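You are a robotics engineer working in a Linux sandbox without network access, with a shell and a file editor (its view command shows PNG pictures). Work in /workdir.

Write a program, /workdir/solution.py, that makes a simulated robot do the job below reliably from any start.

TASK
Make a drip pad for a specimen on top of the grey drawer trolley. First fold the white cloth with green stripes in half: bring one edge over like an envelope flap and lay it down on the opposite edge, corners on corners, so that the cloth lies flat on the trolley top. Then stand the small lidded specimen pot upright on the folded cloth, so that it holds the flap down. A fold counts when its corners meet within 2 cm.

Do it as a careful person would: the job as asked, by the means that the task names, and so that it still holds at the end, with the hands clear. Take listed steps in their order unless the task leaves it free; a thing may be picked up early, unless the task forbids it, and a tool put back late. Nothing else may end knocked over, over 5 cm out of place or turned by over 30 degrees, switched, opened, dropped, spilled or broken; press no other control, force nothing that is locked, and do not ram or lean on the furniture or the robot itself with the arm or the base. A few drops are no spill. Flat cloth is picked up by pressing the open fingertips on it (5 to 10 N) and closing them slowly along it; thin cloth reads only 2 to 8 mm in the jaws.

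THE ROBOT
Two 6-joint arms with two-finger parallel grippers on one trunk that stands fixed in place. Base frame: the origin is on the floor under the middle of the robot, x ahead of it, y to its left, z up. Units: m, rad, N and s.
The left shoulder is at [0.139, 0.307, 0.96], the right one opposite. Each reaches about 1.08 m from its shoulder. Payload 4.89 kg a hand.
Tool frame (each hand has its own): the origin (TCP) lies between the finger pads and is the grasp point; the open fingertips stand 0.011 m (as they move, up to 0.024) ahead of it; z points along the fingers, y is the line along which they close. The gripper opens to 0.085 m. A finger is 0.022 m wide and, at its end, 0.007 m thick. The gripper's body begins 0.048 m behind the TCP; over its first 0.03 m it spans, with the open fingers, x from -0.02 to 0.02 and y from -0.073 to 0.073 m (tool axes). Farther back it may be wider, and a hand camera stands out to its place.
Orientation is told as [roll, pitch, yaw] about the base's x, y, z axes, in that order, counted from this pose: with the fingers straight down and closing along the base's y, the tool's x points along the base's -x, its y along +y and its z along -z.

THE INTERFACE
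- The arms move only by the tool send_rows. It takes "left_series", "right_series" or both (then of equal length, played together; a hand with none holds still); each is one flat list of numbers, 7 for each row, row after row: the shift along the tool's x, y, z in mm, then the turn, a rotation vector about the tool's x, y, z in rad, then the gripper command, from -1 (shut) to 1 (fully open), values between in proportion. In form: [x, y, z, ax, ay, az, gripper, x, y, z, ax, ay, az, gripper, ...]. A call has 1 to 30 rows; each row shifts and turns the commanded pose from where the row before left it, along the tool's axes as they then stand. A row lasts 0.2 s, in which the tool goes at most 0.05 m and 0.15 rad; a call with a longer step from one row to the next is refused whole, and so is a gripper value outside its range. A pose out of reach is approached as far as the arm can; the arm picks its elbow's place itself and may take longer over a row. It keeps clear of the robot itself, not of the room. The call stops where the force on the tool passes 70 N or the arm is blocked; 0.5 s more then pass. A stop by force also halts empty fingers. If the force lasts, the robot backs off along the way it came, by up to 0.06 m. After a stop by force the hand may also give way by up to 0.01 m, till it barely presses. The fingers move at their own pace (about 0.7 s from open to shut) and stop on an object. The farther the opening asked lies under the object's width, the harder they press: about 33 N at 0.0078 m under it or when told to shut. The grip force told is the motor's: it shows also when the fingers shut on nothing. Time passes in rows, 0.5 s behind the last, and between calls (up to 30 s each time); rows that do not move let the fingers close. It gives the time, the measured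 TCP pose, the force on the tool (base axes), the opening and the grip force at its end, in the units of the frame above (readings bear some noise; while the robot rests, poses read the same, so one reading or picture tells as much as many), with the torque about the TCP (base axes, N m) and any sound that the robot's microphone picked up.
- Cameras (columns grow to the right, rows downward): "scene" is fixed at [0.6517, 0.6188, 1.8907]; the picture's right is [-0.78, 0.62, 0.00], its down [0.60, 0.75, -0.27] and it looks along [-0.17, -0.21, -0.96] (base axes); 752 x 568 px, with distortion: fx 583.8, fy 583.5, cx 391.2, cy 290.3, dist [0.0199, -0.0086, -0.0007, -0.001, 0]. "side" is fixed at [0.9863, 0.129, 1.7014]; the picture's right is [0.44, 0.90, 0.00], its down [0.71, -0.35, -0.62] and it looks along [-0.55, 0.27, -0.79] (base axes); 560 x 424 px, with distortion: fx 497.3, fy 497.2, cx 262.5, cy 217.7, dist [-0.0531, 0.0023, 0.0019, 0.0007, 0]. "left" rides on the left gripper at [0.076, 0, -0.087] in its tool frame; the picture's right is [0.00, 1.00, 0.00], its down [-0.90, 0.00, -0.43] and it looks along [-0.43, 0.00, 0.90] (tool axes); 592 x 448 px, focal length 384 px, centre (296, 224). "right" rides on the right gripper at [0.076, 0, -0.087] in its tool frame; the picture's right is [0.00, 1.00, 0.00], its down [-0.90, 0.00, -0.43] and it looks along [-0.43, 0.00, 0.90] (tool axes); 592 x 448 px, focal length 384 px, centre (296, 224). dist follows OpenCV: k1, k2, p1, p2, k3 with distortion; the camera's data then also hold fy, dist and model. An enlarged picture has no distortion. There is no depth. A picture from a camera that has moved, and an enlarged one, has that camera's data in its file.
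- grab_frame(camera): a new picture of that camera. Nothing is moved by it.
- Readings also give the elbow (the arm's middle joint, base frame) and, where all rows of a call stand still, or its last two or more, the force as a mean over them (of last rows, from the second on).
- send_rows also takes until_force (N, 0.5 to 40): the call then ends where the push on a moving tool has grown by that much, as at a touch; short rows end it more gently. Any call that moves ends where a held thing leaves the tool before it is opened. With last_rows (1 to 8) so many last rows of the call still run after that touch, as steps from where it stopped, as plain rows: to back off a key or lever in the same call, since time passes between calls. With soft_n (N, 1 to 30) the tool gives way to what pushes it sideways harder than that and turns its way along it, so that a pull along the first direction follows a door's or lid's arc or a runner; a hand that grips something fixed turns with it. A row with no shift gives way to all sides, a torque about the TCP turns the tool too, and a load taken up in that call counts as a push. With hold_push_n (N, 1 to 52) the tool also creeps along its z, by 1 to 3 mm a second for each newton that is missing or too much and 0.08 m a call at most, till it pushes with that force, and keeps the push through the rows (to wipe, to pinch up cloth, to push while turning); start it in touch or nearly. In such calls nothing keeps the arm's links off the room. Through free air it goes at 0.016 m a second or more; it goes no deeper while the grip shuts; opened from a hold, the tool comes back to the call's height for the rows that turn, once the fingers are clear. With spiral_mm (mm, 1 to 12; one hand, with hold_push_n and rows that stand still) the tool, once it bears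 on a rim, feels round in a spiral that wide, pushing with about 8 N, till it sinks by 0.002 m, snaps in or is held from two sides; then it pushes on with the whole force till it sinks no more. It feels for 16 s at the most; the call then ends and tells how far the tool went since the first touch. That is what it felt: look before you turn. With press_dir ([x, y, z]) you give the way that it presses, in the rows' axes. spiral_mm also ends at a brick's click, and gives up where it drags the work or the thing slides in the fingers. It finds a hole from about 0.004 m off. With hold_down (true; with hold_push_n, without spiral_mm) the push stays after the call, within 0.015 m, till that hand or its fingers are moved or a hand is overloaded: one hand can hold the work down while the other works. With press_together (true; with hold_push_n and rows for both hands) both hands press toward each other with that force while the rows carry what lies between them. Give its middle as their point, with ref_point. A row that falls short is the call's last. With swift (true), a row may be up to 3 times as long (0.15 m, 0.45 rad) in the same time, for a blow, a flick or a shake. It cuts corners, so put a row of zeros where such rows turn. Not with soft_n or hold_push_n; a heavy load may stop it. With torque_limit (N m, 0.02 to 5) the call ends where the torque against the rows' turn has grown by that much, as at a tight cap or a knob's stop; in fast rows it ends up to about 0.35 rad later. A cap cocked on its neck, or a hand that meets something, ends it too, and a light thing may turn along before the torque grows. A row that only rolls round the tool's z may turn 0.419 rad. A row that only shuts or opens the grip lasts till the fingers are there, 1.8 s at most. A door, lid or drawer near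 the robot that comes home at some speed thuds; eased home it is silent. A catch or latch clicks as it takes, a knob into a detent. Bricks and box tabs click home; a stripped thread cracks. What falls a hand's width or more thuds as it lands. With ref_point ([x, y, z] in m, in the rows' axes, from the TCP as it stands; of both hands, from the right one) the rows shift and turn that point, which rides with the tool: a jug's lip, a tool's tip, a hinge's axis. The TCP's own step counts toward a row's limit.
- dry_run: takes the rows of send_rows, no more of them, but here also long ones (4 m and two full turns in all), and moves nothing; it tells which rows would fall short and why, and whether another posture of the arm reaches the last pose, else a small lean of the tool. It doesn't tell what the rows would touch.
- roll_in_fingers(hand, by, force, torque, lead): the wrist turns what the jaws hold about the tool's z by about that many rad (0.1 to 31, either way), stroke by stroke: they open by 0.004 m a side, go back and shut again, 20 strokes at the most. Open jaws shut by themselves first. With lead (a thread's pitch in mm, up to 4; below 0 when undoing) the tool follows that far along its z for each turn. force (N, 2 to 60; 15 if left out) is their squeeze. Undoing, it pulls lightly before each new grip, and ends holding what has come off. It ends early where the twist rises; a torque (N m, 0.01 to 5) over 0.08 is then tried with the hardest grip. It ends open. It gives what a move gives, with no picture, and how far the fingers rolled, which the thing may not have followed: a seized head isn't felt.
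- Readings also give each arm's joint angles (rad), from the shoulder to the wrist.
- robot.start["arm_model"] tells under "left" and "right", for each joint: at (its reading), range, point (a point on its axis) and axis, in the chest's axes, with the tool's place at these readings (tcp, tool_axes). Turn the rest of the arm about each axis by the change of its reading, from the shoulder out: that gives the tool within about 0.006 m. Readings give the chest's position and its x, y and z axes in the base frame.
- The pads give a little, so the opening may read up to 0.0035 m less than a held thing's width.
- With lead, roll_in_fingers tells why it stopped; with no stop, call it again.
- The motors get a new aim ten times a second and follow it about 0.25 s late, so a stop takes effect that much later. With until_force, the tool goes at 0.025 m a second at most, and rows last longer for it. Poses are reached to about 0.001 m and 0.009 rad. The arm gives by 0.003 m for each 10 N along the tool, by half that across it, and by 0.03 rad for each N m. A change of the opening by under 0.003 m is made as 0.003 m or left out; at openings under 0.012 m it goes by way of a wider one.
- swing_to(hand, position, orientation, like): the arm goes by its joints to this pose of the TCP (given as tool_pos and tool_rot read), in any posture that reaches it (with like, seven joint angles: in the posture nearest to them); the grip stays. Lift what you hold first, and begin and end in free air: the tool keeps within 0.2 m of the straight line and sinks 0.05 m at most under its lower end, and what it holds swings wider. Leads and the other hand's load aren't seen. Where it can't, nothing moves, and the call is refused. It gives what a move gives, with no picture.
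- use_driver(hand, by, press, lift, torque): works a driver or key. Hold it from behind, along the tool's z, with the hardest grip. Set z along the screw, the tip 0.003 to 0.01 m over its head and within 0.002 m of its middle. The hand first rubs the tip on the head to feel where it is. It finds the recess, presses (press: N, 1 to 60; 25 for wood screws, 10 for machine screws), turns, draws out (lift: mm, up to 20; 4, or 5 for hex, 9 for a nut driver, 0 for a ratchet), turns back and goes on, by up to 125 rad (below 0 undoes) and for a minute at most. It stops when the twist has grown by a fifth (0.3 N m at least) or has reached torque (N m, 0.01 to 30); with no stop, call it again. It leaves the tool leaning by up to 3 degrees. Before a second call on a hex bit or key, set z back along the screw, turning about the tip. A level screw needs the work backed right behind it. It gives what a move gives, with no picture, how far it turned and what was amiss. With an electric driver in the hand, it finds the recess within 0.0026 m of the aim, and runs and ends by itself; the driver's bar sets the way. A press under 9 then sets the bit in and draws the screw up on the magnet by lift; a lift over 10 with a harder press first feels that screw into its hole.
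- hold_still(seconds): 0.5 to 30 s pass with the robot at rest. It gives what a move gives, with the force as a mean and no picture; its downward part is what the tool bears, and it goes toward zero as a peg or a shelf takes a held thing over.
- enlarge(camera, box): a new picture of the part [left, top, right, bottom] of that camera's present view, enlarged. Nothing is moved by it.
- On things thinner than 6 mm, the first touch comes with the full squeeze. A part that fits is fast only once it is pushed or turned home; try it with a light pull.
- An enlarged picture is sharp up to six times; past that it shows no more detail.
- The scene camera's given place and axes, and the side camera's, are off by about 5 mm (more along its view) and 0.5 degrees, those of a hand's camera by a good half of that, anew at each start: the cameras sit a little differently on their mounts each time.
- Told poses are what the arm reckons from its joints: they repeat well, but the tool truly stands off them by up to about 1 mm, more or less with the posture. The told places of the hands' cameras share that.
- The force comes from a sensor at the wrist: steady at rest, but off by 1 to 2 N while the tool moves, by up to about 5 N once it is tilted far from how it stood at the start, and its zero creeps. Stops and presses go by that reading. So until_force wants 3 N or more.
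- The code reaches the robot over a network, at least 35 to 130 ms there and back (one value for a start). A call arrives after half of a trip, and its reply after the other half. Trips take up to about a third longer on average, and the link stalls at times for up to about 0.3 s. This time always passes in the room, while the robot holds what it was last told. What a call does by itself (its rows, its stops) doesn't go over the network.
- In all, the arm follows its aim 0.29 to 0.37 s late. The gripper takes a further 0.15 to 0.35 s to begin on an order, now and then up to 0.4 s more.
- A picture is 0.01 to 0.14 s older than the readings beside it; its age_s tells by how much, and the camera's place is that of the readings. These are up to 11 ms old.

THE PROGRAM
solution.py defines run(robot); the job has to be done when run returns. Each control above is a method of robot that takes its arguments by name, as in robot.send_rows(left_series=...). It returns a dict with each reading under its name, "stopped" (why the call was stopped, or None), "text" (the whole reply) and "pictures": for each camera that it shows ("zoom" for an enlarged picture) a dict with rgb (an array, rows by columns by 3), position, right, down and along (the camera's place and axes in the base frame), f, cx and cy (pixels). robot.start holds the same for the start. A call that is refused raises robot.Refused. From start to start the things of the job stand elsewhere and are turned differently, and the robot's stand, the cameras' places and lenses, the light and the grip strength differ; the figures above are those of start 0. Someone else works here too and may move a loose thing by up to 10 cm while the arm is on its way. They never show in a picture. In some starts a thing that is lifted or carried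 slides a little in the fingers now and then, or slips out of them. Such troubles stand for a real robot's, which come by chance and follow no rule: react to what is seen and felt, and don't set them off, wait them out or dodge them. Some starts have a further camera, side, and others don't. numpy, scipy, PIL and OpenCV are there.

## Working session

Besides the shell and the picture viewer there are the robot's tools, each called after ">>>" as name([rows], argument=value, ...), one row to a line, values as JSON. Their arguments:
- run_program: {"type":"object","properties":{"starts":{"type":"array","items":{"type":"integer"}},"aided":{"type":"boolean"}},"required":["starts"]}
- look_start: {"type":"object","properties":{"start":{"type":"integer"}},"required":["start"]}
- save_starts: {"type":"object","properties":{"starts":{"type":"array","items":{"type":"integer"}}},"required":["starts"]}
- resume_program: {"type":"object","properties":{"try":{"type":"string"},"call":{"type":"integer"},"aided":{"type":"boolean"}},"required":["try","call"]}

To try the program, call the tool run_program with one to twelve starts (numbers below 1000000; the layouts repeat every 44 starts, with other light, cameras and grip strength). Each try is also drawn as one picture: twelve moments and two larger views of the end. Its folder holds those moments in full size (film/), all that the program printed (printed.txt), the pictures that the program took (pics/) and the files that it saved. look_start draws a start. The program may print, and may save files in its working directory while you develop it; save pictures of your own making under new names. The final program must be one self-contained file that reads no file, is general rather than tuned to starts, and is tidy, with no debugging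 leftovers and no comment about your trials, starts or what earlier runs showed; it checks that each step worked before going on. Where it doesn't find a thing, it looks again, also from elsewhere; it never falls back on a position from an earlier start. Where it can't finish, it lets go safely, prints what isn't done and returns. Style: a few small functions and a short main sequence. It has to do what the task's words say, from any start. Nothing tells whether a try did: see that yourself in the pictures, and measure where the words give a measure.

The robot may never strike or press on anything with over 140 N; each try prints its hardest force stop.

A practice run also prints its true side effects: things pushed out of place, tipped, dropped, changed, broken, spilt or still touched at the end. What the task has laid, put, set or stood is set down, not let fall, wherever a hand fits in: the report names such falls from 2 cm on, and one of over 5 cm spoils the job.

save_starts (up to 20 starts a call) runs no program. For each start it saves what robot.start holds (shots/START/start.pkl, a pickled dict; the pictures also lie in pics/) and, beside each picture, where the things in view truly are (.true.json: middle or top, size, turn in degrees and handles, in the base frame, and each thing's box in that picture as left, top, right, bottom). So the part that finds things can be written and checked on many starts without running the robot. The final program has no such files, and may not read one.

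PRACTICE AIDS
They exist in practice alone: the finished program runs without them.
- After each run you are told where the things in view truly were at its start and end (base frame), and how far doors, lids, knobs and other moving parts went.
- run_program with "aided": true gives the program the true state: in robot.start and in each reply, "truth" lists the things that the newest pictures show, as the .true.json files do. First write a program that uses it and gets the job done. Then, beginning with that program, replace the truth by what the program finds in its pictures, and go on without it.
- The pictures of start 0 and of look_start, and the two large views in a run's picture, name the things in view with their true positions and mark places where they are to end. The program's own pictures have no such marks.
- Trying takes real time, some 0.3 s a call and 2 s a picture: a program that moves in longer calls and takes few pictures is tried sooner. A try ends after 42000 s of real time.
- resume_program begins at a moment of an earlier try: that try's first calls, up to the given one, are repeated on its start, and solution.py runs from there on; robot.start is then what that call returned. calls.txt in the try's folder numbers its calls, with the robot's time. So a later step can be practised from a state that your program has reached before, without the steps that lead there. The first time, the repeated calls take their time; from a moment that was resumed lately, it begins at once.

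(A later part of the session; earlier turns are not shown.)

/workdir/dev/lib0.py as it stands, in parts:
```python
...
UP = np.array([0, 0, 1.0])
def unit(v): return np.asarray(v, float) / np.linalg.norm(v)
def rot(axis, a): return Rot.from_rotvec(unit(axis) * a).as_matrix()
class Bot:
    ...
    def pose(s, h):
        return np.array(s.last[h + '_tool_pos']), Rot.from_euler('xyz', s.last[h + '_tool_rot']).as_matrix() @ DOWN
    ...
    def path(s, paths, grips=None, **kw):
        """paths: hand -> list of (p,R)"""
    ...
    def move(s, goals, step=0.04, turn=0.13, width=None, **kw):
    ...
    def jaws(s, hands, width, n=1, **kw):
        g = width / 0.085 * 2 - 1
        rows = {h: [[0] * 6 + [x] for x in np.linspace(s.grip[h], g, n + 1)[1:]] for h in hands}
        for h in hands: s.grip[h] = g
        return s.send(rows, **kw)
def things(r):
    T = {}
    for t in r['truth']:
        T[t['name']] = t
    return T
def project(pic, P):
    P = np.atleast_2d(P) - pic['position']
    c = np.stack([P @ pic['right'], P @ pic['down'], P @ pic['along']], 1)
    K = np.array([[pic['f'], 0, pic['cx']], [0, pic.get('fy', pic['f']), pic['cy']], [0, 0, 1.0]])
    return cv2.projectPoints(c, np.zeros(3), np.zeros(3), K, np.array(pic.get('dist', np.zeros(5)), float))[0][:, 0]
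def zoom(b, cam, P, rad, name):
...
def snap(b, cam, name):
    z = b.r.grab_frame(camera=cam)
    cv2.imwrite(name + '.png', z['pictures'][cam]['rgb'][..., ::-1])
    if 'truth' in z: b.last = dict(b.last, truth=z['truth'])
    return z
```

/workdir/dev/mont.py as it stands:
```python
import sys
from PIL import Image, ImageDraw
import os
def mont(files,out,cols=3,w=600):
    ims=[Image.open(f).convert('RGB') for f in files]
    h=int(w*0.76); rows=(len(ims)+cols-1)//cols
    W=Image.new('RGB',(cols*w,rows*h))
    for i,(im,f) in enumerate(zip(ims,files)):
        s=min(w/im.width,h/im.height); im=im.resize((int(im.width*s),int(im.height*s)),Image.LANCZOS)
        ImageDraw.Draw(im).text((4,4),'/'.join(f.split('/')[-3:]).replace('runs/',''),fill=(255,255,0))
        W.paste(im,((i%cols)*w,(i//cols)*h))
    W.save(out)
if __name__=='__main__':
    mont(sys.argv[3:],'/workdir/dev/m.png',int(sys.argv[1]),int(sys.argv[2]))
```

View /workdir/dev/m.png

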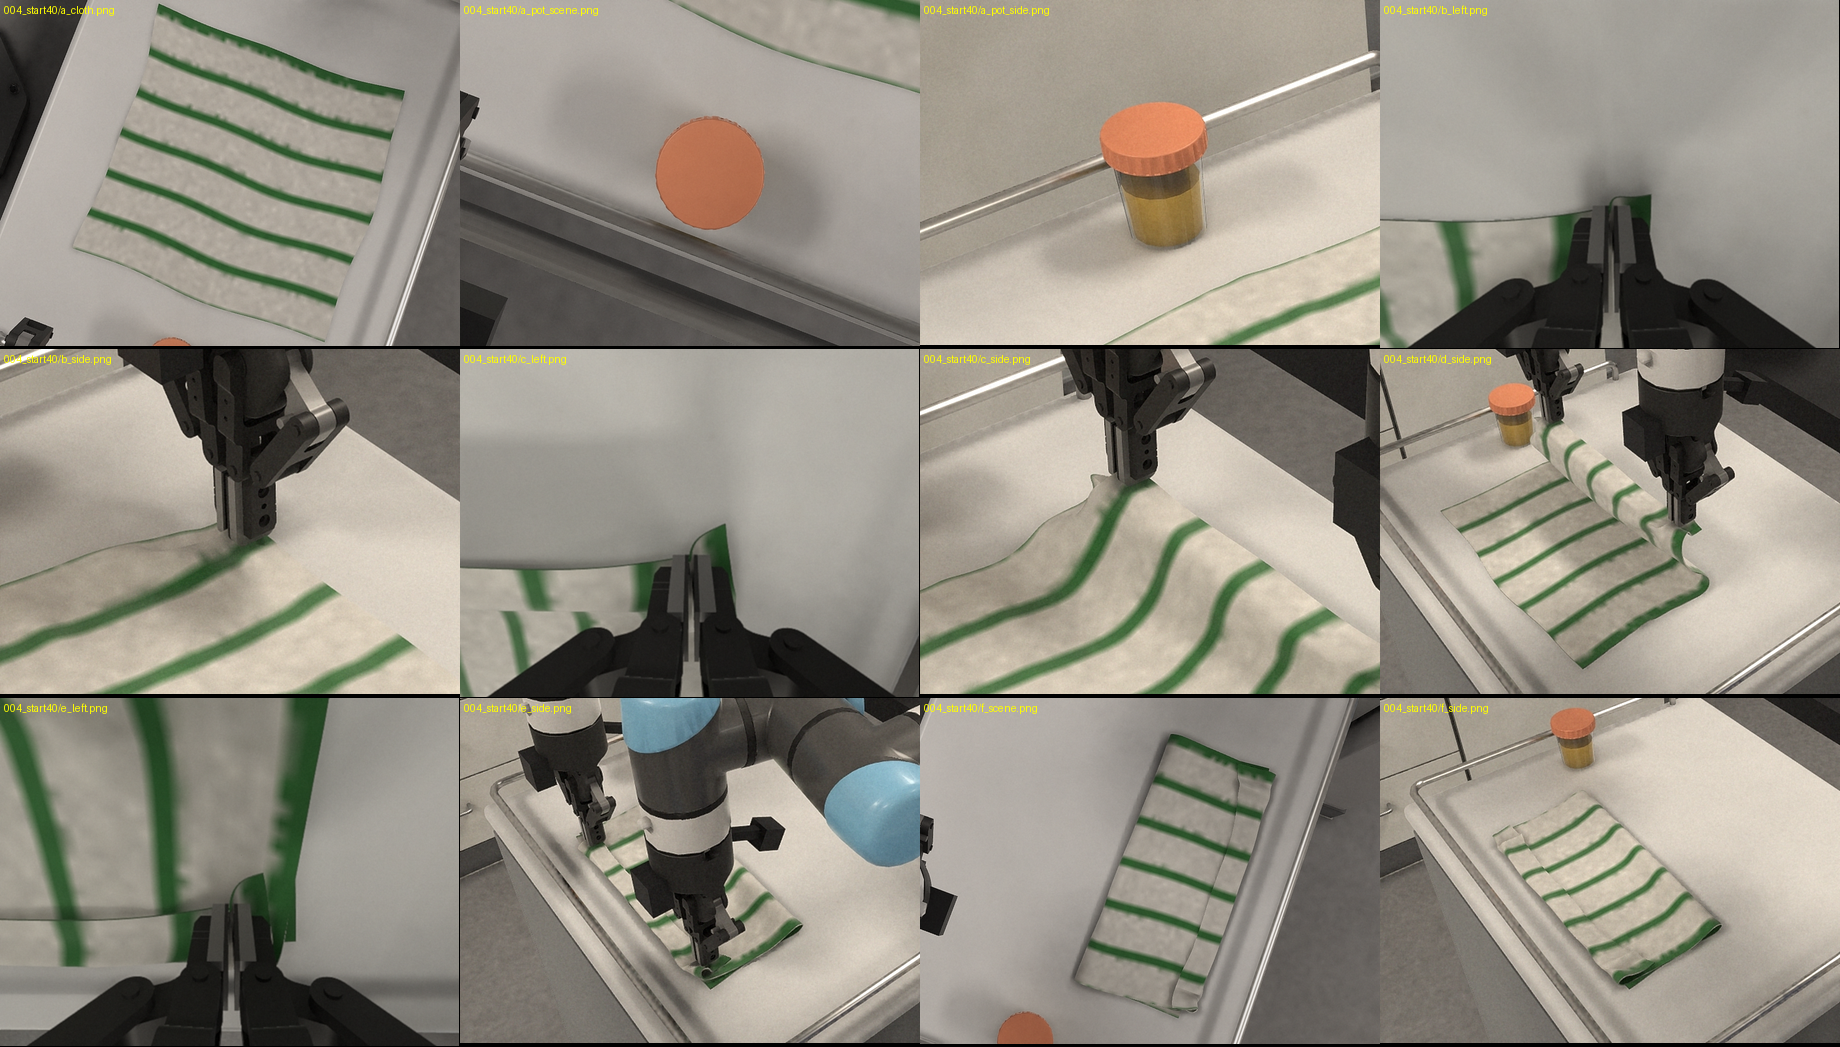

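```bash
cd /workdir; cat >> dev/lib0.py <<'E'
def frame(x, z):
    z = unit(z); x = unit(x - z * (x @ z)); return np.column_stack([x, np.cross(z, x), z])
def brief(b, tag):
    r = b.last
    s = f"[{tag}] t={r['clock']:.1f} " + ('STOP ' if r['stopped'] else '')
    for h in ('left', 'right'): s += f" {h[0]} {r[h + '_tool_pos']} F{r[h + '_ft_force']} w{r[h + '_gripper_width']}"
    print(s)
def tr(b):
    for t in b.last.get('truth', []) or []:
        if 'cloth' in t['name']:
            C = np.array(t['own_corners'])
            print('     ', t['own_corners'], 'top', t['top_z'], 'open', t['lies_open'], 'gaps', np.round([np.linalg.norm(C[0] - C[3]), np.linalg.norm(C[1] - C[2])], 3))
E
cat > dev/e2.py <<'E'
def run(robot):
    b = Bot(robot); T = things(robot.start)
    C = np.array(T['cleaning cloth']['own_corners']); mid = C.mean(0)
    key = round(T['sample trolley top']['top'][0], 3)
    # opening, cloth inside the jaws (left,right), tilt at release, drag
    W, IN, tilt, drag = {0.676: (0.03, (0.025, 0.015), 0, False), 0.7: (0.03, (0.020, 0.010), 0.5, True), 0.729: (0.02, (0.022, 0.015), 0.5, True)}[key]
    L, R, FR, FL = C
    e = unit(L - R); d = unit(FL + FR - L - R); e[2] = d[2] = 0
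    out = {'left': e, 'right': -e}
    Q = {h: frame(out[h], -UP) for h in out}
    g = {h: c - out[h] * 0.02 + d * (k - W / 2) for h, c, k in zip(out, (L, R), IN)}
    b.move({h: (p + UP * 0.04, Q[h]) for h, p in g.items()}, width=W); brief(b, 'above')
    b.move({h: (p + UP * 0.005, Q[h]) for h, p in g.items()}, step=0.005, until_force=4); brief(b, 'touch')
    b.jaws(g, W, n=2, hold_push_n=7); brief(b, 'press')
    snap(b, 'left', 'a_left'); snap(b, 'right', 'a_right')
    b.jaws(g, 0.0, n=8, hold_push_n=7); brief(b, 'closed'); tr(b)
    snap(b, 'left', 'b_left'); snap(b, 'right', 'b_right')
    p0 = {h: b.pose(h)[0] for h in g}
    b.move({h: (p0[h] + UP * 0.05 + d * (0 if drag else 0.04), Q[h]) for h in g}, step=0.015); brief(b, 'lift')
    b.move({h: (p0[h] + UP * (0.15 if drag else 0.13) + d * (0.02 if drag else 0.14), Q[h]) for h in g}, step=0.02); brief(b, 'top')
    snap(b, 'left', 'c_left'); snap(b, 'right', 'c_right'); zoom(b, 'side', mid, 0.2, 'c_side'); tr(b)
    C = np.array(things(b.last)['cleaning cloth']['own_corners'])
    far = {'left': C[3], 'right': C[2]}
    Q2 = {h: rot(np.cross(UP, d), tilt) @ Q[h] for h in g}
    shift = np.mean([far[h] - out[h] * 0.02 - p0[h] for h in g], 0); shift[2] = 0
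    b.move({h: (p0[h] + shift - d * 0.005 + UP * 0.012 - Q2[h][:, 2] * 0.024 - UP * 0.024, Q2[h]) for h in g}, step=0.012); brief(b, 'down')
    snap(b, 'left', 'e_left'); snap(b, 'right', 'e_right'); tr(b)
    b.jaws(g, 0.02, n=2); brief(b, 'open')
    b.move({h: (b.pose(h)[0] - Q2[h][:, 2] * 0.03 + d * 0.015, Q2[h]) for h in g}, step=0.01); brief(b, 'up')
    b.move({h: (b.pose(h)[0] + UP * 0.12 - d * 0.05, Q[h]) for h in g}, width=0.085); brief(b, 'back')
    snap(b, 'left', 'f_left'); snap(b, 'right', 'f_right'); zoom(b, 'side', mid, 0.2, 'f_side'); tr(b)
E
cat dev/lib0.py dev/e2.py > solution.py
```

```text
(no output)
```

>>> run_program(starts=[40,22,13], aided=true)

```text
start 40: the program ran to its end; ended at 40 s after 22 calls; force stops 0; side effects: none; picture: runs/005_start40/film.png
truly, at the start (base frame, m): cleaning cloth middle [0.677, 0.024, 0.916], its own corners [[0.516, 0.177, 0.917], [0.525, -0.125, 0.918], [0.828, -0.123, 0.917], [0.82, 0.179, 0.917]], 100% lying open; sample trolley top top [0.676, 0.025, 0.915], turned -90.0 degrees; urine pot middle [0.674, -0.2, 0.949], turned 0.0 degrees; top sample trolley drawer middle [0.57, 0.025, 0.783], slid to 0.0 (shut 0.0, open 0.355)
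truly, at the end (base frame, m): cleaning cloth middle [0.751, 0.028, 0.917], its own corners [[0.829, 0.177, 0.926], [0.817, -0.122, 0.918], [0.815, -0.125, 0.916], [0.827, 0.178, 0.916]], 52% lying open; sample trolley top top [0.676, 0.025, 0.915], turned -90.0 degrees; urine pot middle [0.674, -0.2, 0.949], turned 0.0 degrees
truly, parts that move: top sample trolley drawer slides from 0 (shut) to 355 (open) mm: 0 at the start, 0 to 0 on the way, 0 at the end; second sample trolley drawer slides from 0 (shut) to 355 (open) mm: 0 at the start, 0 to 0 on the way, 0 at the end
[above] t=3.5  l [0.5265, 0.1571, 0.9571] F[-0.2, 0.2, 0.3] w0.0299 r [0.5246, -0.1047, 0.9575] F[-0.7, 0.5, -0.2] w0.0296
[touch] t=5.3 STOP  l [0.5271, 0.1568, 0.9397] F[-0.3, -0.3, 1.9] w0.0299 r [0.5246, -0.1052, 0.9404] F[-1.0, -0.2, -0.8] w0.0296
[press] t=6.5  l [0.5272, 0.1568, 0.9394] F[-0.4, 0.0, 7.3] w0.0299 r [0.5251, -0.1052, 0.9392] F[0.5, -0.5, 8.6] w0.0299
[closed] t=24.3  l [0.5263, 0.1567, 0.9401] F[-0.9, -0.7, 6.9] w0.0023 r [0.525, -0.1052, 0.94] F[0.6, 0.2, 5.7] w0.0013
      [[0.525, 0.176, 0.916], [0.526, -0.124, 0.917], [0.815, -0.124, 0.917], [0.806, 0.178, 0.917]] top 0.924 open 0.99 gaps [0.281 0.289]
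[lift] t=26.3  l [0.5662, 0.157, 0.9863] F[-0.8, 0.2, -0.2] w0.0023 r [0.5644, -0.105, 0.9869] F[-0.6, 0.7, -0.9] w0.0013
[top] t=28.5  l [0.6662, 0.1578, 1.0707] F[-0.4, 0.0, -0.4] w0.0023 r [0.6654, -0.1033, 1.0692] F[-0.5, -0.1, -0.3] w0.0013
      [[0.665, 0.178, 1.046], [0.666, -0.122, 1.045], [0.812, -0.125, 0.917], [0.82, 0.178, 0.917]] top 1.054 open 0.59 gaps [0.202 0.194]
[down] t=33.0  l [0.812, 0.1578, 0.9524] F[-0.9, -0.2, 0.1] w0.0023 r [0.811, -0.1038, 0.9524] F[-0.8, 0.0, 0.2] w0.0013
      [[0.81, 0.178, 0.928], [0.811, -0.122, 0.927], [0.815, -0.125, 0.917], [0.827, 0.178, 0.917]] top 0.936 open 0.51 gaps [0.02  0.011]
[open] t=35.4  l [0.8119, 0.1577, 0.9524] F[-0.4, 0.0, 0.3] w0.0203 r [0.8109, -0.1037, 0.9524] F[-0.7, 0.0, 0.0] w0.02
[up] t=37.0  l [0.8273, 0.1576, 0.9823] F[-0.6, -0.1, -0.1] w0.0203 r [0.8259, -0.1036, 0.9819] F[-0.9, -0.3, -0.9] w0.02
[back] t=39.3  l [0.7771, 0.1568, 1.1023] F[-0.1, -0.4, -0.3] w0.0853 r [0.7751, -0.1044, 1.1015] F[-0.8, -1.0, -0.8] w0.0848
      [[0.829, 0.177, 0.926], [0.817, -0.122, 0.918], [0.815, -0.125, 0.916], [0.827, 0.178, 0.916]] top 0.93 open 0.52 gaps [0.01  0.004]

start 22: the program ran to its end; ended at 30 s after 22 calls; force stops 0; side effects: none; picture: runs/005_start22/film.png
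truly, at the start (base frame, m): cleaning cloth middle [0.701, -0.026, 0.916], its own corners [[0.54, 0.127, 0.917], [0.549, -0.175, 0.918], [0.852, -0.173, 0.917], [0.844, 0.129, 0.917]], 100% lying open; sample trolley top top [0.7, -0.025, 0.915], turned -90.0 degrees; urine pot middle [0.698, -0.25, 0.949], turned 0.0 degrees
truly, at the end (base frame, m): cleaning cloth middle [0.701, 0.04, 0.918], its own corners [[0.786, 0.167, 0.927], [0.575, -0.04, 0.917], [0.778, -0.122, 0.917], [0.818, 0.178, 0.917]], 60% lying open; sample trolley top top [0.7, -0.025, 0.915], turned -90.0 degrees; urine pot middle [0.698, -0.25, 0.949], turned 0.0 degrees
truly, parts that move: top sample trolley drawer slides from 0 (shut) to 355 (open) mm: 0 at the start, 0 to 0 on the way, 0 at the end; second sample trolley drawer slides from 0 (shut) to 355 (open) mm: 0 at the start, 0 to 0 on the way, 0 at the end
[above] t=3.3  l [0.5451, 0.1063, 0.9568] F[-0.2, 0.2, 0.3] w0.03 r [0.5435, -0.1545, 0.9578] F[0.4, 0.0, 0.2] w0.0305
[touch] t=5.0 STOP  l [0.5461, 0.1074, 0.94] F[0.5, 0.3, 1.7] w0.03 r [0.5444, -0.1548, 0.9408] F[0.5, -0.5, 0.0] w0.0305
[press] t=6.0  l [0.546, 0.1069, 0.9397] F[-0.4, 1.5, 7.0] w0.03 r [0.5445, -0.155, 0.9398] F[0.2, -0.5, 9.1] w0.0305
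[closed] t=15.1  l [0.546, 0.1062, 0.9405] F[1.0, -0.4, 6.8] w0.0019 r [0.5444, -0.1548, 0.9405] F[0.5, 0.5, 6.5] w0.0
      [[0.545, 0.125, 0.916], [0.54, -0.175, 0.917], [0.839, -0.169, 0.917], [0.827, 0.134, 0.917]] top 0.922 open 1.0 gaps [0.282 0.299]
[lift] t=16.8  l [0.5457, 0.107, 0.9873] F[-1.0, -0.1, -0.2] w0.0019 r [0.5436, -0.1554, 0.9874] F[0.2, 0.2, -0.1] w0.0
[top] t=18.9  l [0.5661, 0.1072, 1.0907] F[-0.1, 0.4, -0.2] w0.0019 r [0.565, -0.1548, 1.0905] F[0.2, 0.0, -0.6] w0.0
      [[0.565, 0.125, 1.066], [0.476, -0.106, 0.918], [0.778, -0.127, 0.917], [0.787, 0.175, 0.919]] top 1.072 open 0.83 gaps [0.271 0.303]
[down] t=24.4  l [0.781, 0.1514, 0.9559] F[0.5, -0.5, -0.3] w0.0019 r [0.7703, -0.1101, 0.9595] F[-0.7, 0.4, -0.1] w0.0
      [[0.768, 0.17, 0.934], [0.574, -0.042, 0.917], [0.778, -0.122, 0.917], [0.818, 0.178, 0.917]] top 0.939 open 0.6 gaps [0.053 0.219]
[open] t=26.5  l [0.7808, 0.1516, 0.9556] F[-0.3, -0.5, -0.5] w0.0197 r [0.7702, -0.1103, 0.9598] F[-0.9, 0.7, 0.2] w0.0199
[up] t=27.4  l [0.7808, 0.1514, 0.9574] F[0.2, -0.2, -0.2] w0.0197 r [0.77, -0.1103, 0.9599] F[-1.1, 1.1, 0.5] w0.0199
[back] t=29.9  l [0.7324, 0.1513, 1.0767] F[-0.4, 0.3, 0.1] w0.0852 r [0.7222, -0.1103, 1.0793] F[-0.3, 0.1, 0.2] w0.0852
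      [[0.786, 0.167, 0.927], [0.575, -0.04, 0.917], [0.778, -0.122, 0.917], [0.818, 0.178, 0.917]] top 0.933 open 0.6 gaps [0.035 0.219]

start 13: the program ran to its end; ended at 29 s after 22 calls; force stops 0; side effects: none; picture: runs/005_start13/film.png
truly, at the start (base frame, m): cleaning cloth middle [0.73, 0.024, 0.916], its own corners [[0.569, 0.177, 0.917], [0.578, -0.125, 0.918], [0.881, -0.123, 0.917], [0.873, 0.179, 0.917]], 100% lying open; sample trolley top top [0.729, 0.025, 0.915], turned -90.0 degrees; urine pot middle [0.727, -0.2, 0.949], turned 0.0 degrees; top sample trolley drawer middle [0.623, 0.025, 0.783], slid to 0.0 (shut 0.0, open 0.355)
truly, at the end (base frame, m): cleaning cloth middle [0.719, 0.037, 0.917], its own corners [[0.78, 0.192, 0.927], [0.789, -0.107, 0.918], [0.801, -0.11, 0.917], [0.788, 0.193, 0.916]], 53% lying open; sample trolley top top [0.729, 0.025, 0.915], turned -90.0 degrees; urine pot middle [0.727, -0.2, 0.949], turned 0.0 degrees
truly, parts that move: top sample trolley drawer slides from 0 (shut) to 355 (open) mm: 0 at the start, 0 to 0 on the way, 0 at the end; second sample trolley drawer slides from 0 (shut) to 355 (open) mm: 0 at the start, 0 to 0 on the way, 0 at the end
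[above] t=3.3  l [0.5814, 0.1574, 0.9569] F[0.0, 0.2, 0.2] w0.0197 r [0.5824, -0.1046, 0.9589] F[-0.2, 0.0, 0.3] w0.0197
[touch] t=5.0 STOP  l [0.5821, 0.1574, 0.9409] F[0.1, 0.3, 1.6] w0.0197 r [0.5822, -0.1049, 0.941] F[0.1, 0.3, 0.0] w0.0197
[press] t=6.1  l [0.5818, 0.1577, 0.9407] F[0.9, -0.4, 6.2] w0.0197 r [0.5829, -0.1049, 0.94] F[-0.6, -0.5, 8.1] w0.0197
[closed] t=15.5  l [0.5819, 0.1577, 0.9406] F[1.1, -0.8, 6.9] w0.002 r [0.5833, -0.1051, 0.9403] F[0.8, 1.1, 6.0] w0.0009
      [[0.58, 0.177, 0.916], [0.584, -0.123, 0.918], [0.872, -0.122, 0.917], [0.863, 0.18, 0.917]] top 0.924 open 1.0 gaps [0.283 0.288]
[lift] t=17.1  l [0.5817, 0.1573, 0.9869] F[0.2, 0.2, -0.3] w0.002 r [0.5828, -0.1052, 0.986] F[0.1, 0.0, -0.3] w0.0009
[top] t=19.0  l [0.6014, 0.1581, 1.0913] F[0.1, 0.3, -0.5] w0.002 r [0.6028, -0.1047, 1.0909] F[-0.2, 0.1, -0.5] w0.0009
      [[0.599, 0.178, 1.067], [0.603, -0.123, 1.069], [0.803, -0.11, 0.917], [0.783, 0.192, 0.917]] top 1.075 open 0.68 gaps [0.238 0.252]
[down] t=23.5  l [0.771, 0.1713, 0.9711] F[-1.2, -0.5, 0.1] w0.002 r [0.7699, -0.092, 0.9718] F[0.4, 0.6, 0.4] w0.0009
      [[0.76, 0.191, 0.949], [0.758, -0.105, 0.944], [0.801, -0.11, 0.917], [0.788, 0.193, 0.917]] top 0.956 open 0.53 gaps [0.043 0.051]
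[open] t=25.7  l [0.7714, 0.1716, 0.9708] F[-0.6, -0.1, -0.4] w0.02 r [0.7694, -0.0921, 0.9711] F[0.6, 0.2, -0.1] w0.0197
[up] t=26.6  l [0.7791, 0.1707, 0.9767] F[-0.8, -0.3, -0.6] w0.02 r [0.7694, -0.0925, 0.9717] F[0.8, 0.1, -0.7] w0.0197
[back] t=28.8  l [0.7287, 0.171, 1.0971] F[0.1, 0.2, 0.0] w0.0853 r [0.7192, -0.0926, 1.0917] F[0.0, 0.3, -0.2] w0.0853
      [[0.78, 0.192, 0.927], [0.789, -0.107, 0.918], [0.801, -0.11, 0.917], [0.788, 0.193, 0.916]] top 0.929 open 0.53 gaps [0.014 0.012]
```

```bash
ls /workdir/runs
```

```text
004_start40
005_start13
005_start22
005_start40
```

```bash
cd /workdir; r=runs/005_start40; python3 dev/mont.py 4 460 $r/a_left.png $r/b_left.png $r/c_left.png $r/e_left.png $r/a_right.png $r/b_right.png $r/c_right.png $r/e_right.png $r/c_side.png $r/f_left.png $r/f_right.png $r/f_side.png runs/005_start13/{b_left,c_left,f_left,f_side}.png
```

```text
(no output)
```

View /workdir/dev/m.png

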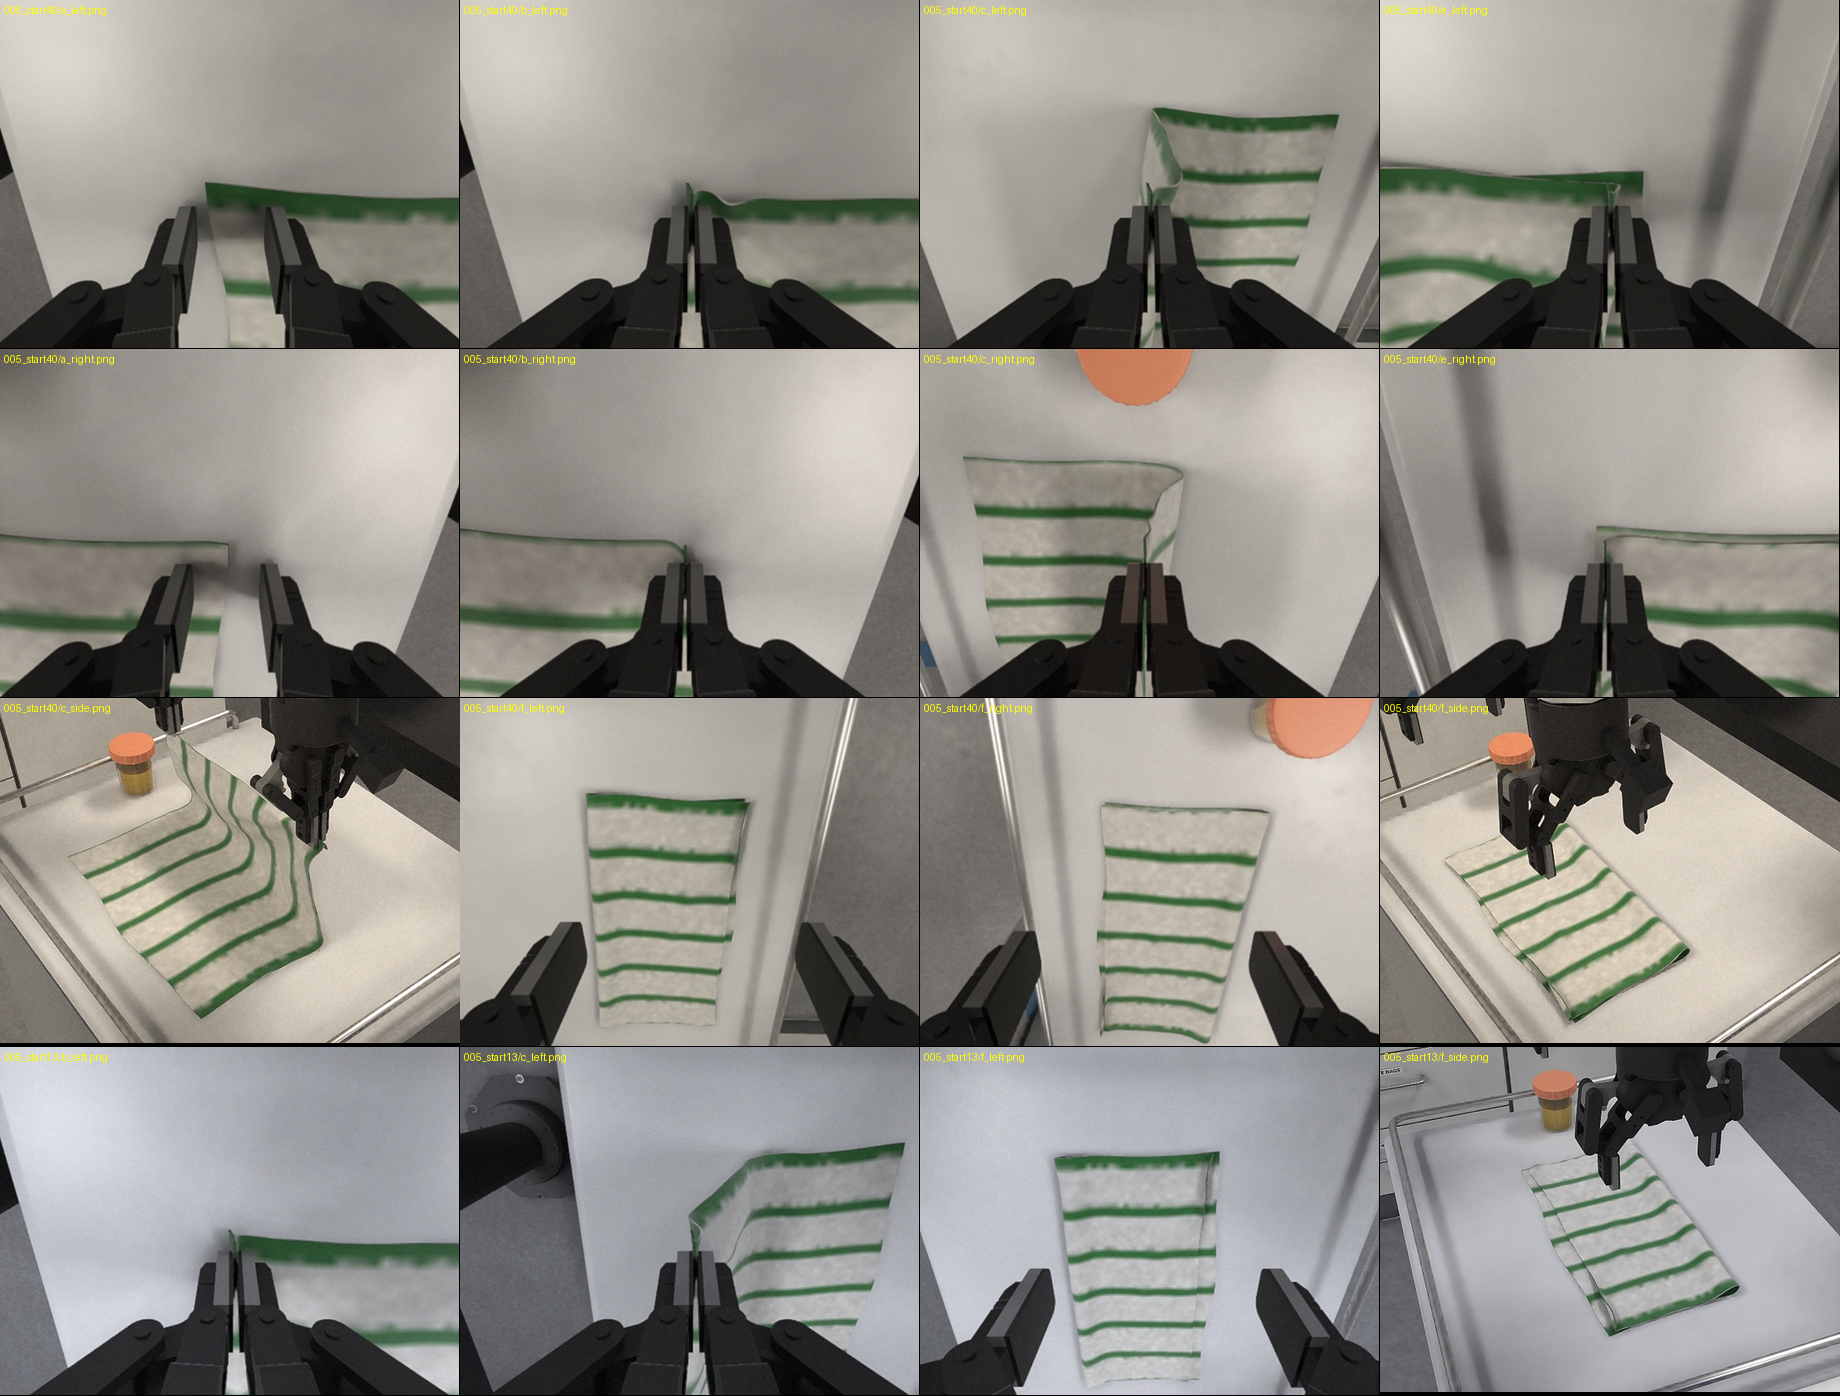

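```bash
cd /workdir; cat > dev/t1.py <<'E'
import cv2, numpy as np, pickle, json, glob, sys
sys.path.insert(0,'dev')
from lib0 import *
def feats(rgb,s=1.2):
    a=cv2.GaussianBlur(rgb.astype(np.float32),(0,0),s)+2
    l=np.log(a); g=l[...,1]-(l[...,0]+l[...,2])/2; w=l[...,0]-l[...,2]
    return g,w
rows=[]
for f in ['runs/005_start40/f_right.png','runs/005_start13/f_left.png','runs/005_start13/a_right.png','shots/24/pics/000_scene.png']:
    im=cv2.imread(f); im=im if im.shape[0]==448 else im[120:568,100:692]
    g,w=feats(im[...,::-1])
    G=np.clip((g-np.median(g))*1200+100,0,255).astype(np.uint8); W=np.clip((w-np.median(w))*900+100,0,255).astype(np.uint8)
    rows.append(np.vstack([im,cv2.cvtColor(G,8),cv2.cvtColor(W,8)]))
cv2.imwrite('dev/m.png',cv2.resize(np.hstack(rows),None,fx=0.75,fy=0.75,interpolation=cv2.INTER_AREA))
a=cv2.imread('runs/005_start40/f_side.png'); b=cv2.imread('runs/005_start13/f_side.png'); print(a.shape,b.shape)
cv2.imwrite('dev/m2.png',np.hstack([cv2.resize(x[x.shape[0]//3:,:x.shape[1]*3//4],(800,540)) for x in (a,b)]))
E
python3 dev/t1.py; cat runs/005_start13/pics/*zoom.json | head -c 600; grep -n "" runs/005_start13/calls.txt | head -3
```

```text
(420, 560, 3) (420, 560, 3)
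{"position": [0.9539, 0.7016, 1.5065], "right": [-0.9335, 0.3585, 0.0], "down": [0.2152, 0.5605, -0.7997], "along": [-0.2867, -0.7466, -0.6004], "f": 959.6, "cx": 311.1, "cy": 165.4, "age_s": 0.074}{"position": [0.9539, 0.7016, 1.5065], "right": [-0.9335, 0.3585, 0.0], "down": [0.2152, 0.5605, -0.7997], "along": [-0.2867, -0.7466, -0.6004], "f": 959.6, "cx": 311.1, "cy": 165.4, "age_s": 0.092}1:1 3.3 s send_rows
2:2 5.0 s send_rows
3:3 6.1 s send_rows
```

View /workdir/dev/m.png

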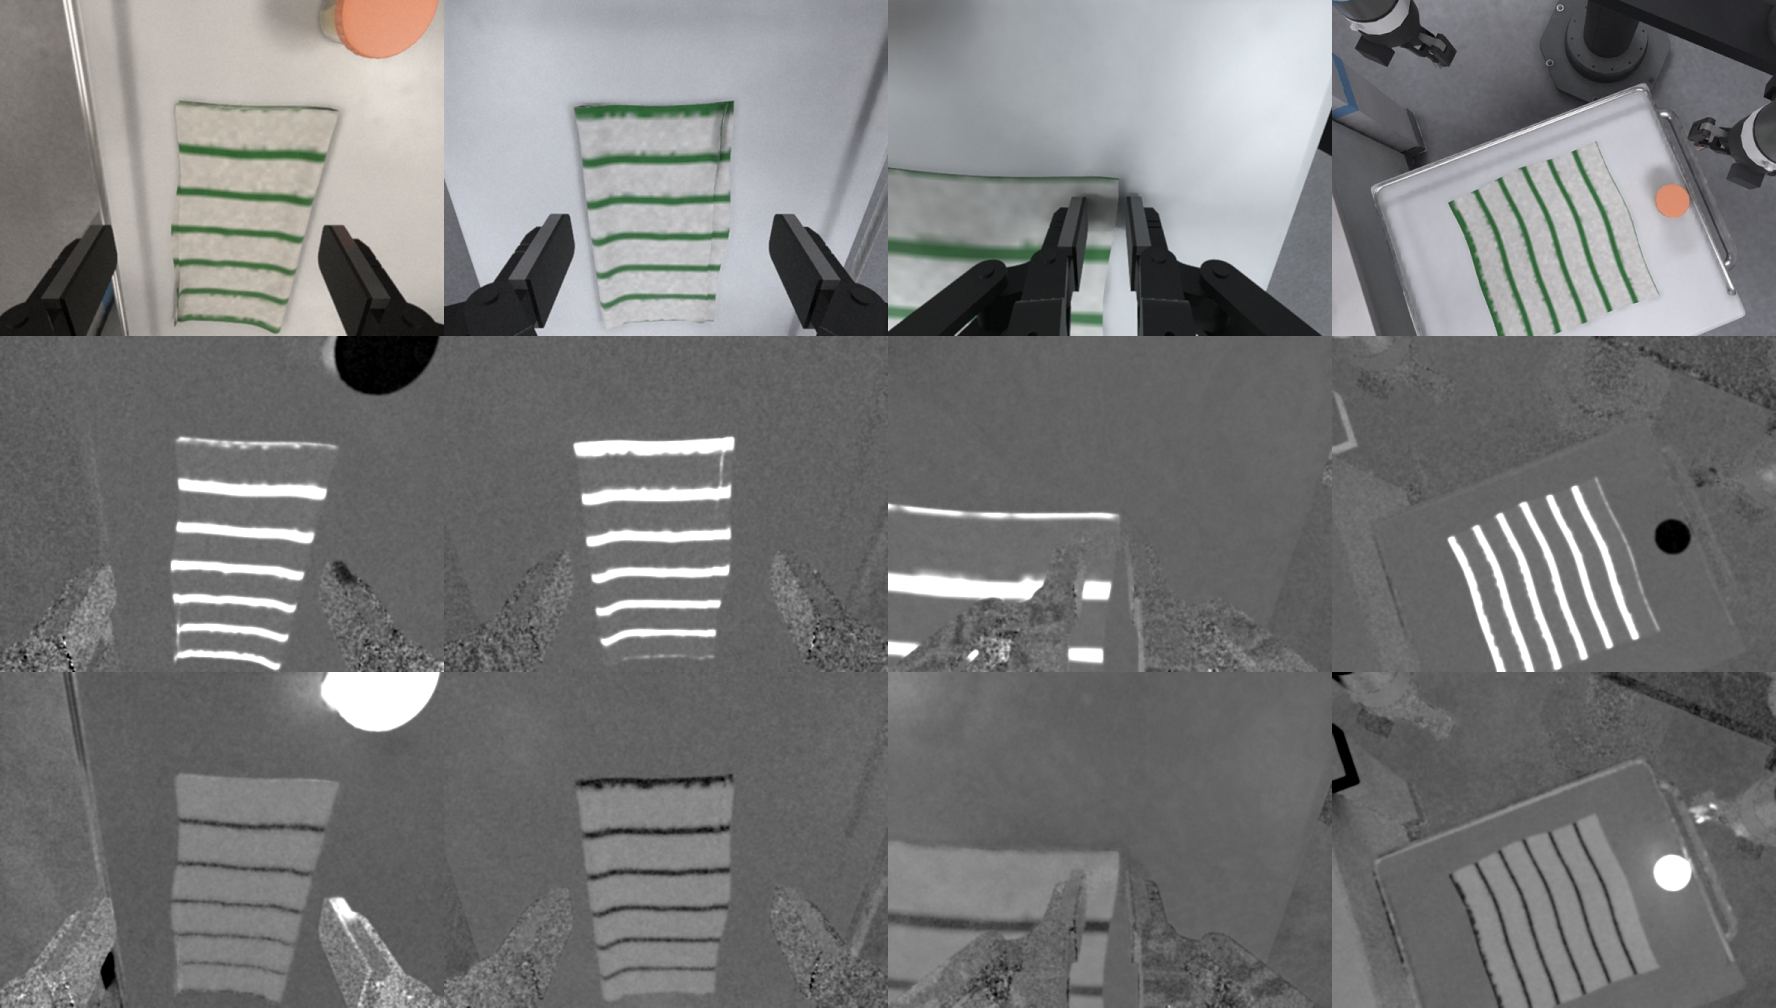

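View /workdir/dev/m2.png

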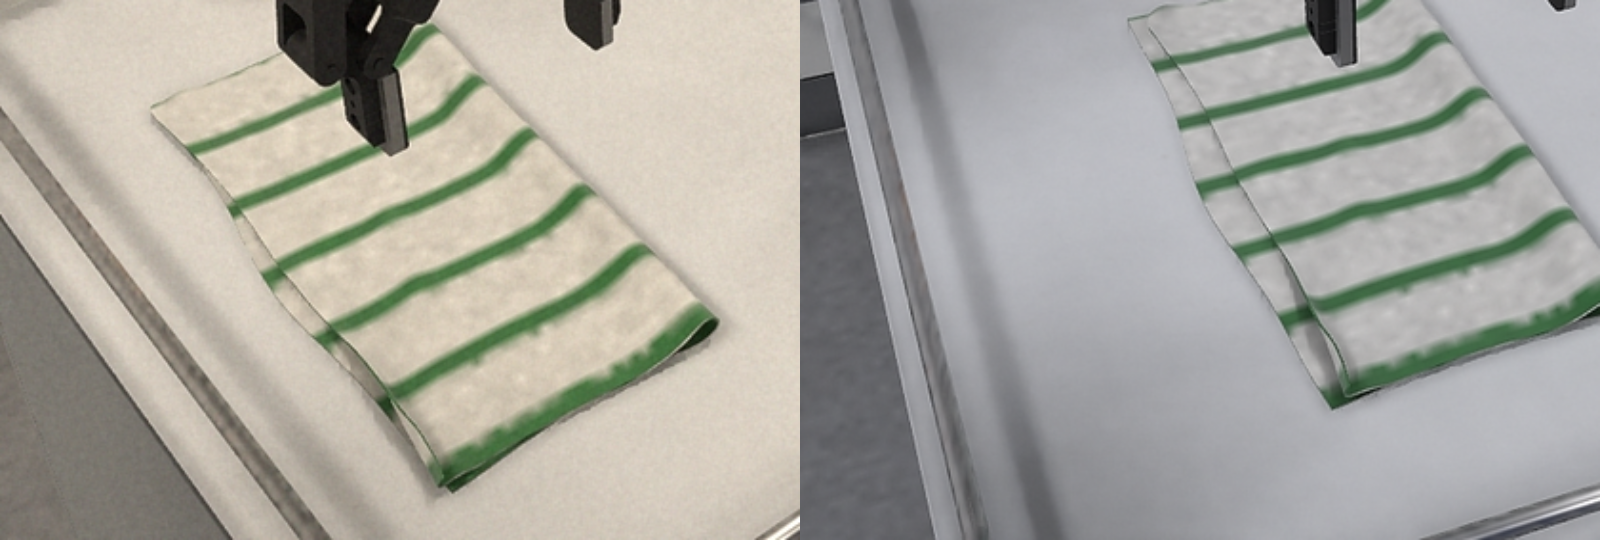

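```bash
cd /workdir; cat > dev/reach.py <<'E'
import sys; sys.path.insert(0,'dev')
from lib0 import *
import pickle, json, glob
def truth(s):
    T={}
    for f in glob.glob(f'shots/{s}/pics/*.true.json'):
        for t in json.load(open(f))['things']: T.setdefault(t['name'],t)
    return T
def stretch(h,p,z):
    sg=1 if h=='left' else -1
    base=np.array([0.06,0.42*sg,0.96]); w=p-0.242*z-base
    r=np.hypot(w[0],w[1]); a=np.arctan2(w[1],w[0])+sg*np.arcsin(0.1335/r)
    f=np.array([np.cos(a),np.sin(a),0]); n=np.cross(UP,f)
    z4=unit(np.cross(z,n)); z4*=np.sign(z4@f+z4[2]*0.5)
    v=w-0.0997*z4
    return np.hypot(v@f,v[2])
def lean(h,tip,axis=None,lim=0.80):
    sg=1 if h=='left' else -1
    rad=unit((tip-np.array([0.06,0.42*sg,0]))*[1,1,0])
    if axis is not None: rad=axis*np.sign(axis@rad)
    for a in range(0,80,1):
        z=-UP*np.cos(np.radians(a))+rad*np.sin(np.radians(a))
        if stretch(h,tip-0.024*z,z)<lim: return a
    return 99
if __name__=='__main__':
  for s in [0,2,10,15,16,18,23,24,25,26,29,30,37,42]:
    T=truth(s); C=np.array(T['cleaning cloth']['own_corners']); print(s,T['cleaning cloth']['centre'])
    for k in range(4):
        a,b,c,d_=[C[(k+i)%4] for i in range(4)]
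        for hs in (('left','right'),('right','left')):
            e=unit(a-b); d=unit(c+d_-a-b)
            if (e[1]>0)!=(hs[0]=='left') and abs(e[1])>0.3: continue
            P=[a-0.02*e,b+0.02*e]
            pin=[lean(h,p,e) for h,p in zip(hs,P)]
            if max(pin)>45: continue
            print('   edge',k,hs[0],'d',d[:2].round(1),'pinch',pin,'release full/half/-0.03',[[lean(h,p+d*x+UP*0.012) for h,p in zip(hs,P)] for x in (0.3,0.15,0.12)],'top',[lean(h,p+UP*0.15) for h,p in zip(hs,P)])
E
python3 dev/reach.py
cat > dev/t2.py <<'E'
import sys; sys.path.insert(0,'dev')
from lib0 import *
import json
pic=json.load(open('runs/004_start40/pics/001_zoom.json')); pic={k:np.array(v) if isinstance(v,list) else v for k,v in pic.items()}
ims=[]
for n in ('001','002'):
    pic=json.load(open(f'runs/004_start40/pics/{n}_zoom.json')); pic={k:np.array(v) if isinstance(v,list) else v for k,v in pic.items()}
    im=cv2.imread(f'runs/004_start40/pics/{n}_zoom.png')
    for y,z,c in ((-0.225,0.965,(0,0,255)),(-0.225,0.955,(0,255,0)),(-0.236,0.915,(255,0,0))):
        u=project(pic,np.array([[0.5,y,z],[0.85,y,z]])).astype(int); cv2.line(im,tuple(u[0]),tuple(u[1]),c,1)
    for z,r in ((0.984,0.029),(0.970,0.029),(0.915,0.022)):
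        t=np.linspace(0,6.3,30); u=project(pic,np.stack([0.674+r*np.cos(t),-0.2+r*np.sin(t),z+0*t],1)).astype(np.int32); cv2.polylines(im,[u],True,(255,255,0))
    ims.append(cv2.resize(im,(640,490)))
cv2.imwrite('dev/m.png',np.hstack(ims))
E
python3 dev/t2.py
```

```text
0 [0.597, 0.482, 0.916]
   edge 0 left d [0.7 0.7] pinch [0, 0] release full/half/-0.03 [[0, 99], [0, 32], [0, 25]] top [0, 11]
   edge 1 right d [-0.7  0.7] pinch [3, 0] release full/half/-0.03 [[19, 0], [9, 0], [8, 0]] top [14, 0]
   edge 3 left d [ 0.7 -0.7] pinch [0, 21] release full/half/-0.03 [[0, 4], [0, 9], [0, 11]] top [0, 29]
2 [0.949, -0.026, 0.916]
   edge 0 left d [1. 0.] pinch [0, 0] release full/half/-0.03 [[50, 48], [12, 11], [6, 5]] top [0, 0]
   edge 1 left d [-0.  1.] pinch [23, 42] release full/half/-0.03 [[0, 99], [0, 60], [4, 53]] top [28, 49]
   edge 3 left d [ 0. -1.] pinch [44, 12] release full/half/-0.03 [[99, 0], [99, 0], [99, 0]] top [51, 20]
10 [0.951, 0.074, 0.916]
   edge 0 left d [1. 0.] pinch [0, 0] release full/half/-0.03 [[41, 99], [7, 18], [1, 12]] top [0, 2]
   edge 3 left d [ 0. -1.] pinch [35, 33] release full/half/-0.03 [[99, 0], [49, 6], [45, 9]] top [44, 34]
15 [0.933, 0.074, 0.916]
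   edge 0 left d [1. 0.] pinch [0, 0] release full/half/-0.03 [[36, 55], [3, 14], [0, 9]] top [0, 0]
   edge 3 left d [ 0. -1.] pinch [30, 28] release full/half/-0.03 [[99, 0], [43, 3], [39, 6]] top [39, 31]
16 [0.763, -0.118, 0.916]
   edge 0 left d [1. 0.] pinch [0, 0] release full/half/-0.03 [[12, 0], [0, 0], [0, 0]] top [0, 0]
   edge 1 left d [-0.  1.] pinch [5, 0] release full/half/-0.03 [[0, 14], [0, 2], [0, 1]] top [14, 6]
   edge 2 right d [-1. -0.] pinch [0, 28] release full/half/-0.03 [[0, 0], [0, 0], [0, 0]] top [10, 22]
   edge 3 left d [ 0. -1.] pinch [8, 0] release full/half/-0.03 [[52, 0], [24, 0], [20, 0]] top [17, 0]
   edge 3 right d [ 0. -1.] pinch [16, 0] release full/half/-0.03 [[0, 4], [3, 0], [5, 0]] top [24, 0]
18 [0.477, -0.672, 0.916]
   edge 3 right d [-0.7 -0.7] pinch [0, 23] release full/half/-0.03 [[0, 99], [0, 39], [0, 34]] top [0, 32]
23 [0.934, -0.124, 0.916]
   edge 2 left d [1. 0.] pinch [0, 0] release full/half/-0.03 [[99, 38], [19, 4], [14, 0]] top [4, 0]
24 [0.708, 0.108, 0.916]
   edge 1 left d [ 0.7 -0.7] pinch [0, 0] release full/half/-0.03 [[8, 0], [0, 0], [0, 0]] top [0, 0]
   edge 2 left d [0.7 0.7] pinch [0, 0] release full/half/-0.03 [[0, 30], [0, 0], [0, 0]] top [0, 0]
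   edge 3 right d [-0.7  0.7] pinch [0, 18] release full/half/-0.03 [[0, 0], [0, 0], [0, 0]] top [0, 18]
25 [0.803, 0.062, 0.916]
   edge 1 left d [ 0.7 -0.7] pinch [0, 0] release full/half/-0.03 [[31, 0], [2, 0], [0, 0]] top [0, 0]
   edge 2 left d [0.7 0.7] pinch [0, 0] release full/half/-0.03 [[0, 48], [0, 11], [0, 6]] top [0, 0]
26 [0.763, 0.159, 0.916]
   edge 0 left d [1. 0.] pinch [0, 0] release full/half/-0.03 [[0, 18], [0, 0], [0, 0]] top [0, 0]
   edge 1 left d [-0.  1.] pinch [0, 14] release full/half/-0.03 [[0, 99], [0, 30], [0, 26]] top [0, 23]
   edge 1 right d [-0.  1.] pinch [0, 12] release full/half/-0.03 [[10, 0], [0, 0], [0, 1]] top [0, 21]
   edge 3 left d [ 0. -1.] pinch [0, 15] release full/half/-0.03 [[11, 0], [0, 0], [0, 0]] top [3, 20]
29 [0.637, -0.076, 0.916]
   edge 0 right d [-1. -0.] pinch [0, 0] release full/half/-0.03 [[0, 0], [0, 0], [0, 0]] top [0, 0]
   edge 1 left d [ 0. -1.] pinch [0, 0] release full/half/-0.03 [[19, 0], [0, 0], [0, 0]] top [0, 0]
   edge 1 right d [ 0. -1.] pinch [0, 0] release full/half/-0.03 [[0, 0], [0, 0], [0, 0]] top [9, 0]
   edge 2 left d [1. 0.] pinch [0, 0] release full/half/-0.03 [[0, 0], [0, 0], [0, 0]] top [0, 0]
   edge 3 left d [-0.  1.] pinch [0, 0] release full/half/-0.03 [[0, 0], [0, 0], [0, 0]] top [0, 0]
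   edge 3 right d [-0.  1.] pinch [0, 26] release full/half/-0.03 [[0, 0], [0, 0], [0, 3]] top [0, 29]
30 [0.576, 0.024, 0.916]
   edge 0 left d [1. 0.] pinch [0, 0] release full/half/-0.03 [[0, 0], [0, 0], [0, 0]] top [0, 0]
   edge 1 left d [-0.  1.] pinch [0, 0] release full/half/-0.03 [[0, 0], [0, 0], [0, 0]] top [0, 0]
   edge 1 right d [-0.  1.] pinch [0, 0] release full/half/-0.03 [[0, 0], [0, 0], [0, 0]] top [0, 5]
   edge 2 right d [-1. -0.] pinch [0, 0] release full/half/-0.03 [[0, 0], [0, 0], [0, 0]] top [0, 0]
   edge 3 left d [ 0. -1.] pinch [0, 0] release full/half/-0.03 [[0, 0], [0, 0], [0, 0]] top [0, 0]
   edge 3 right d [ 0. -1.] pinch [0, 0] release full/half/-0.03 [[0, 0], [0, 0], [0, 0]] top [11, 0]
37 [0.619, -0.001, 0.916]
   edge 0 right d [-0.7 -0.7] pinch [3, 0] release full/half/-0.03 [[0, 0], [0, 0], [0, 0]] top [12, 0]
   edge 1 left d [ 0.7 -0.7] pinch [0, 0] release full/half/-0.03 [[1, 0], [0, 0], [0, 0]] top [0, 0]
   edge 2 left d [0.7 0.7] pinch [0, 0] release full/half/-0.03 [[0, 2], [0, 0], [0, 0]] top [0, 0]
   edge 3 right d [-0.7  0.7] pinch [0, 1] release full/half/-0.03 [[0, 0], [0, 0], [0, 0]] top [0, 12]
42 [0.868, 0.057, 0.916]
   edge 1 left d [ 0.7 -0.7] pinch [0, 0] release full/half/-0.03 [[53, 1], [14, 0], [9, 0]] top [0, 0]
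   edge 2 left d [0.7 0.7] pinch [0, 0] release full/half/-0.03 [[0, 99], [0, 24], [0, 17]] top [0, 6]
```

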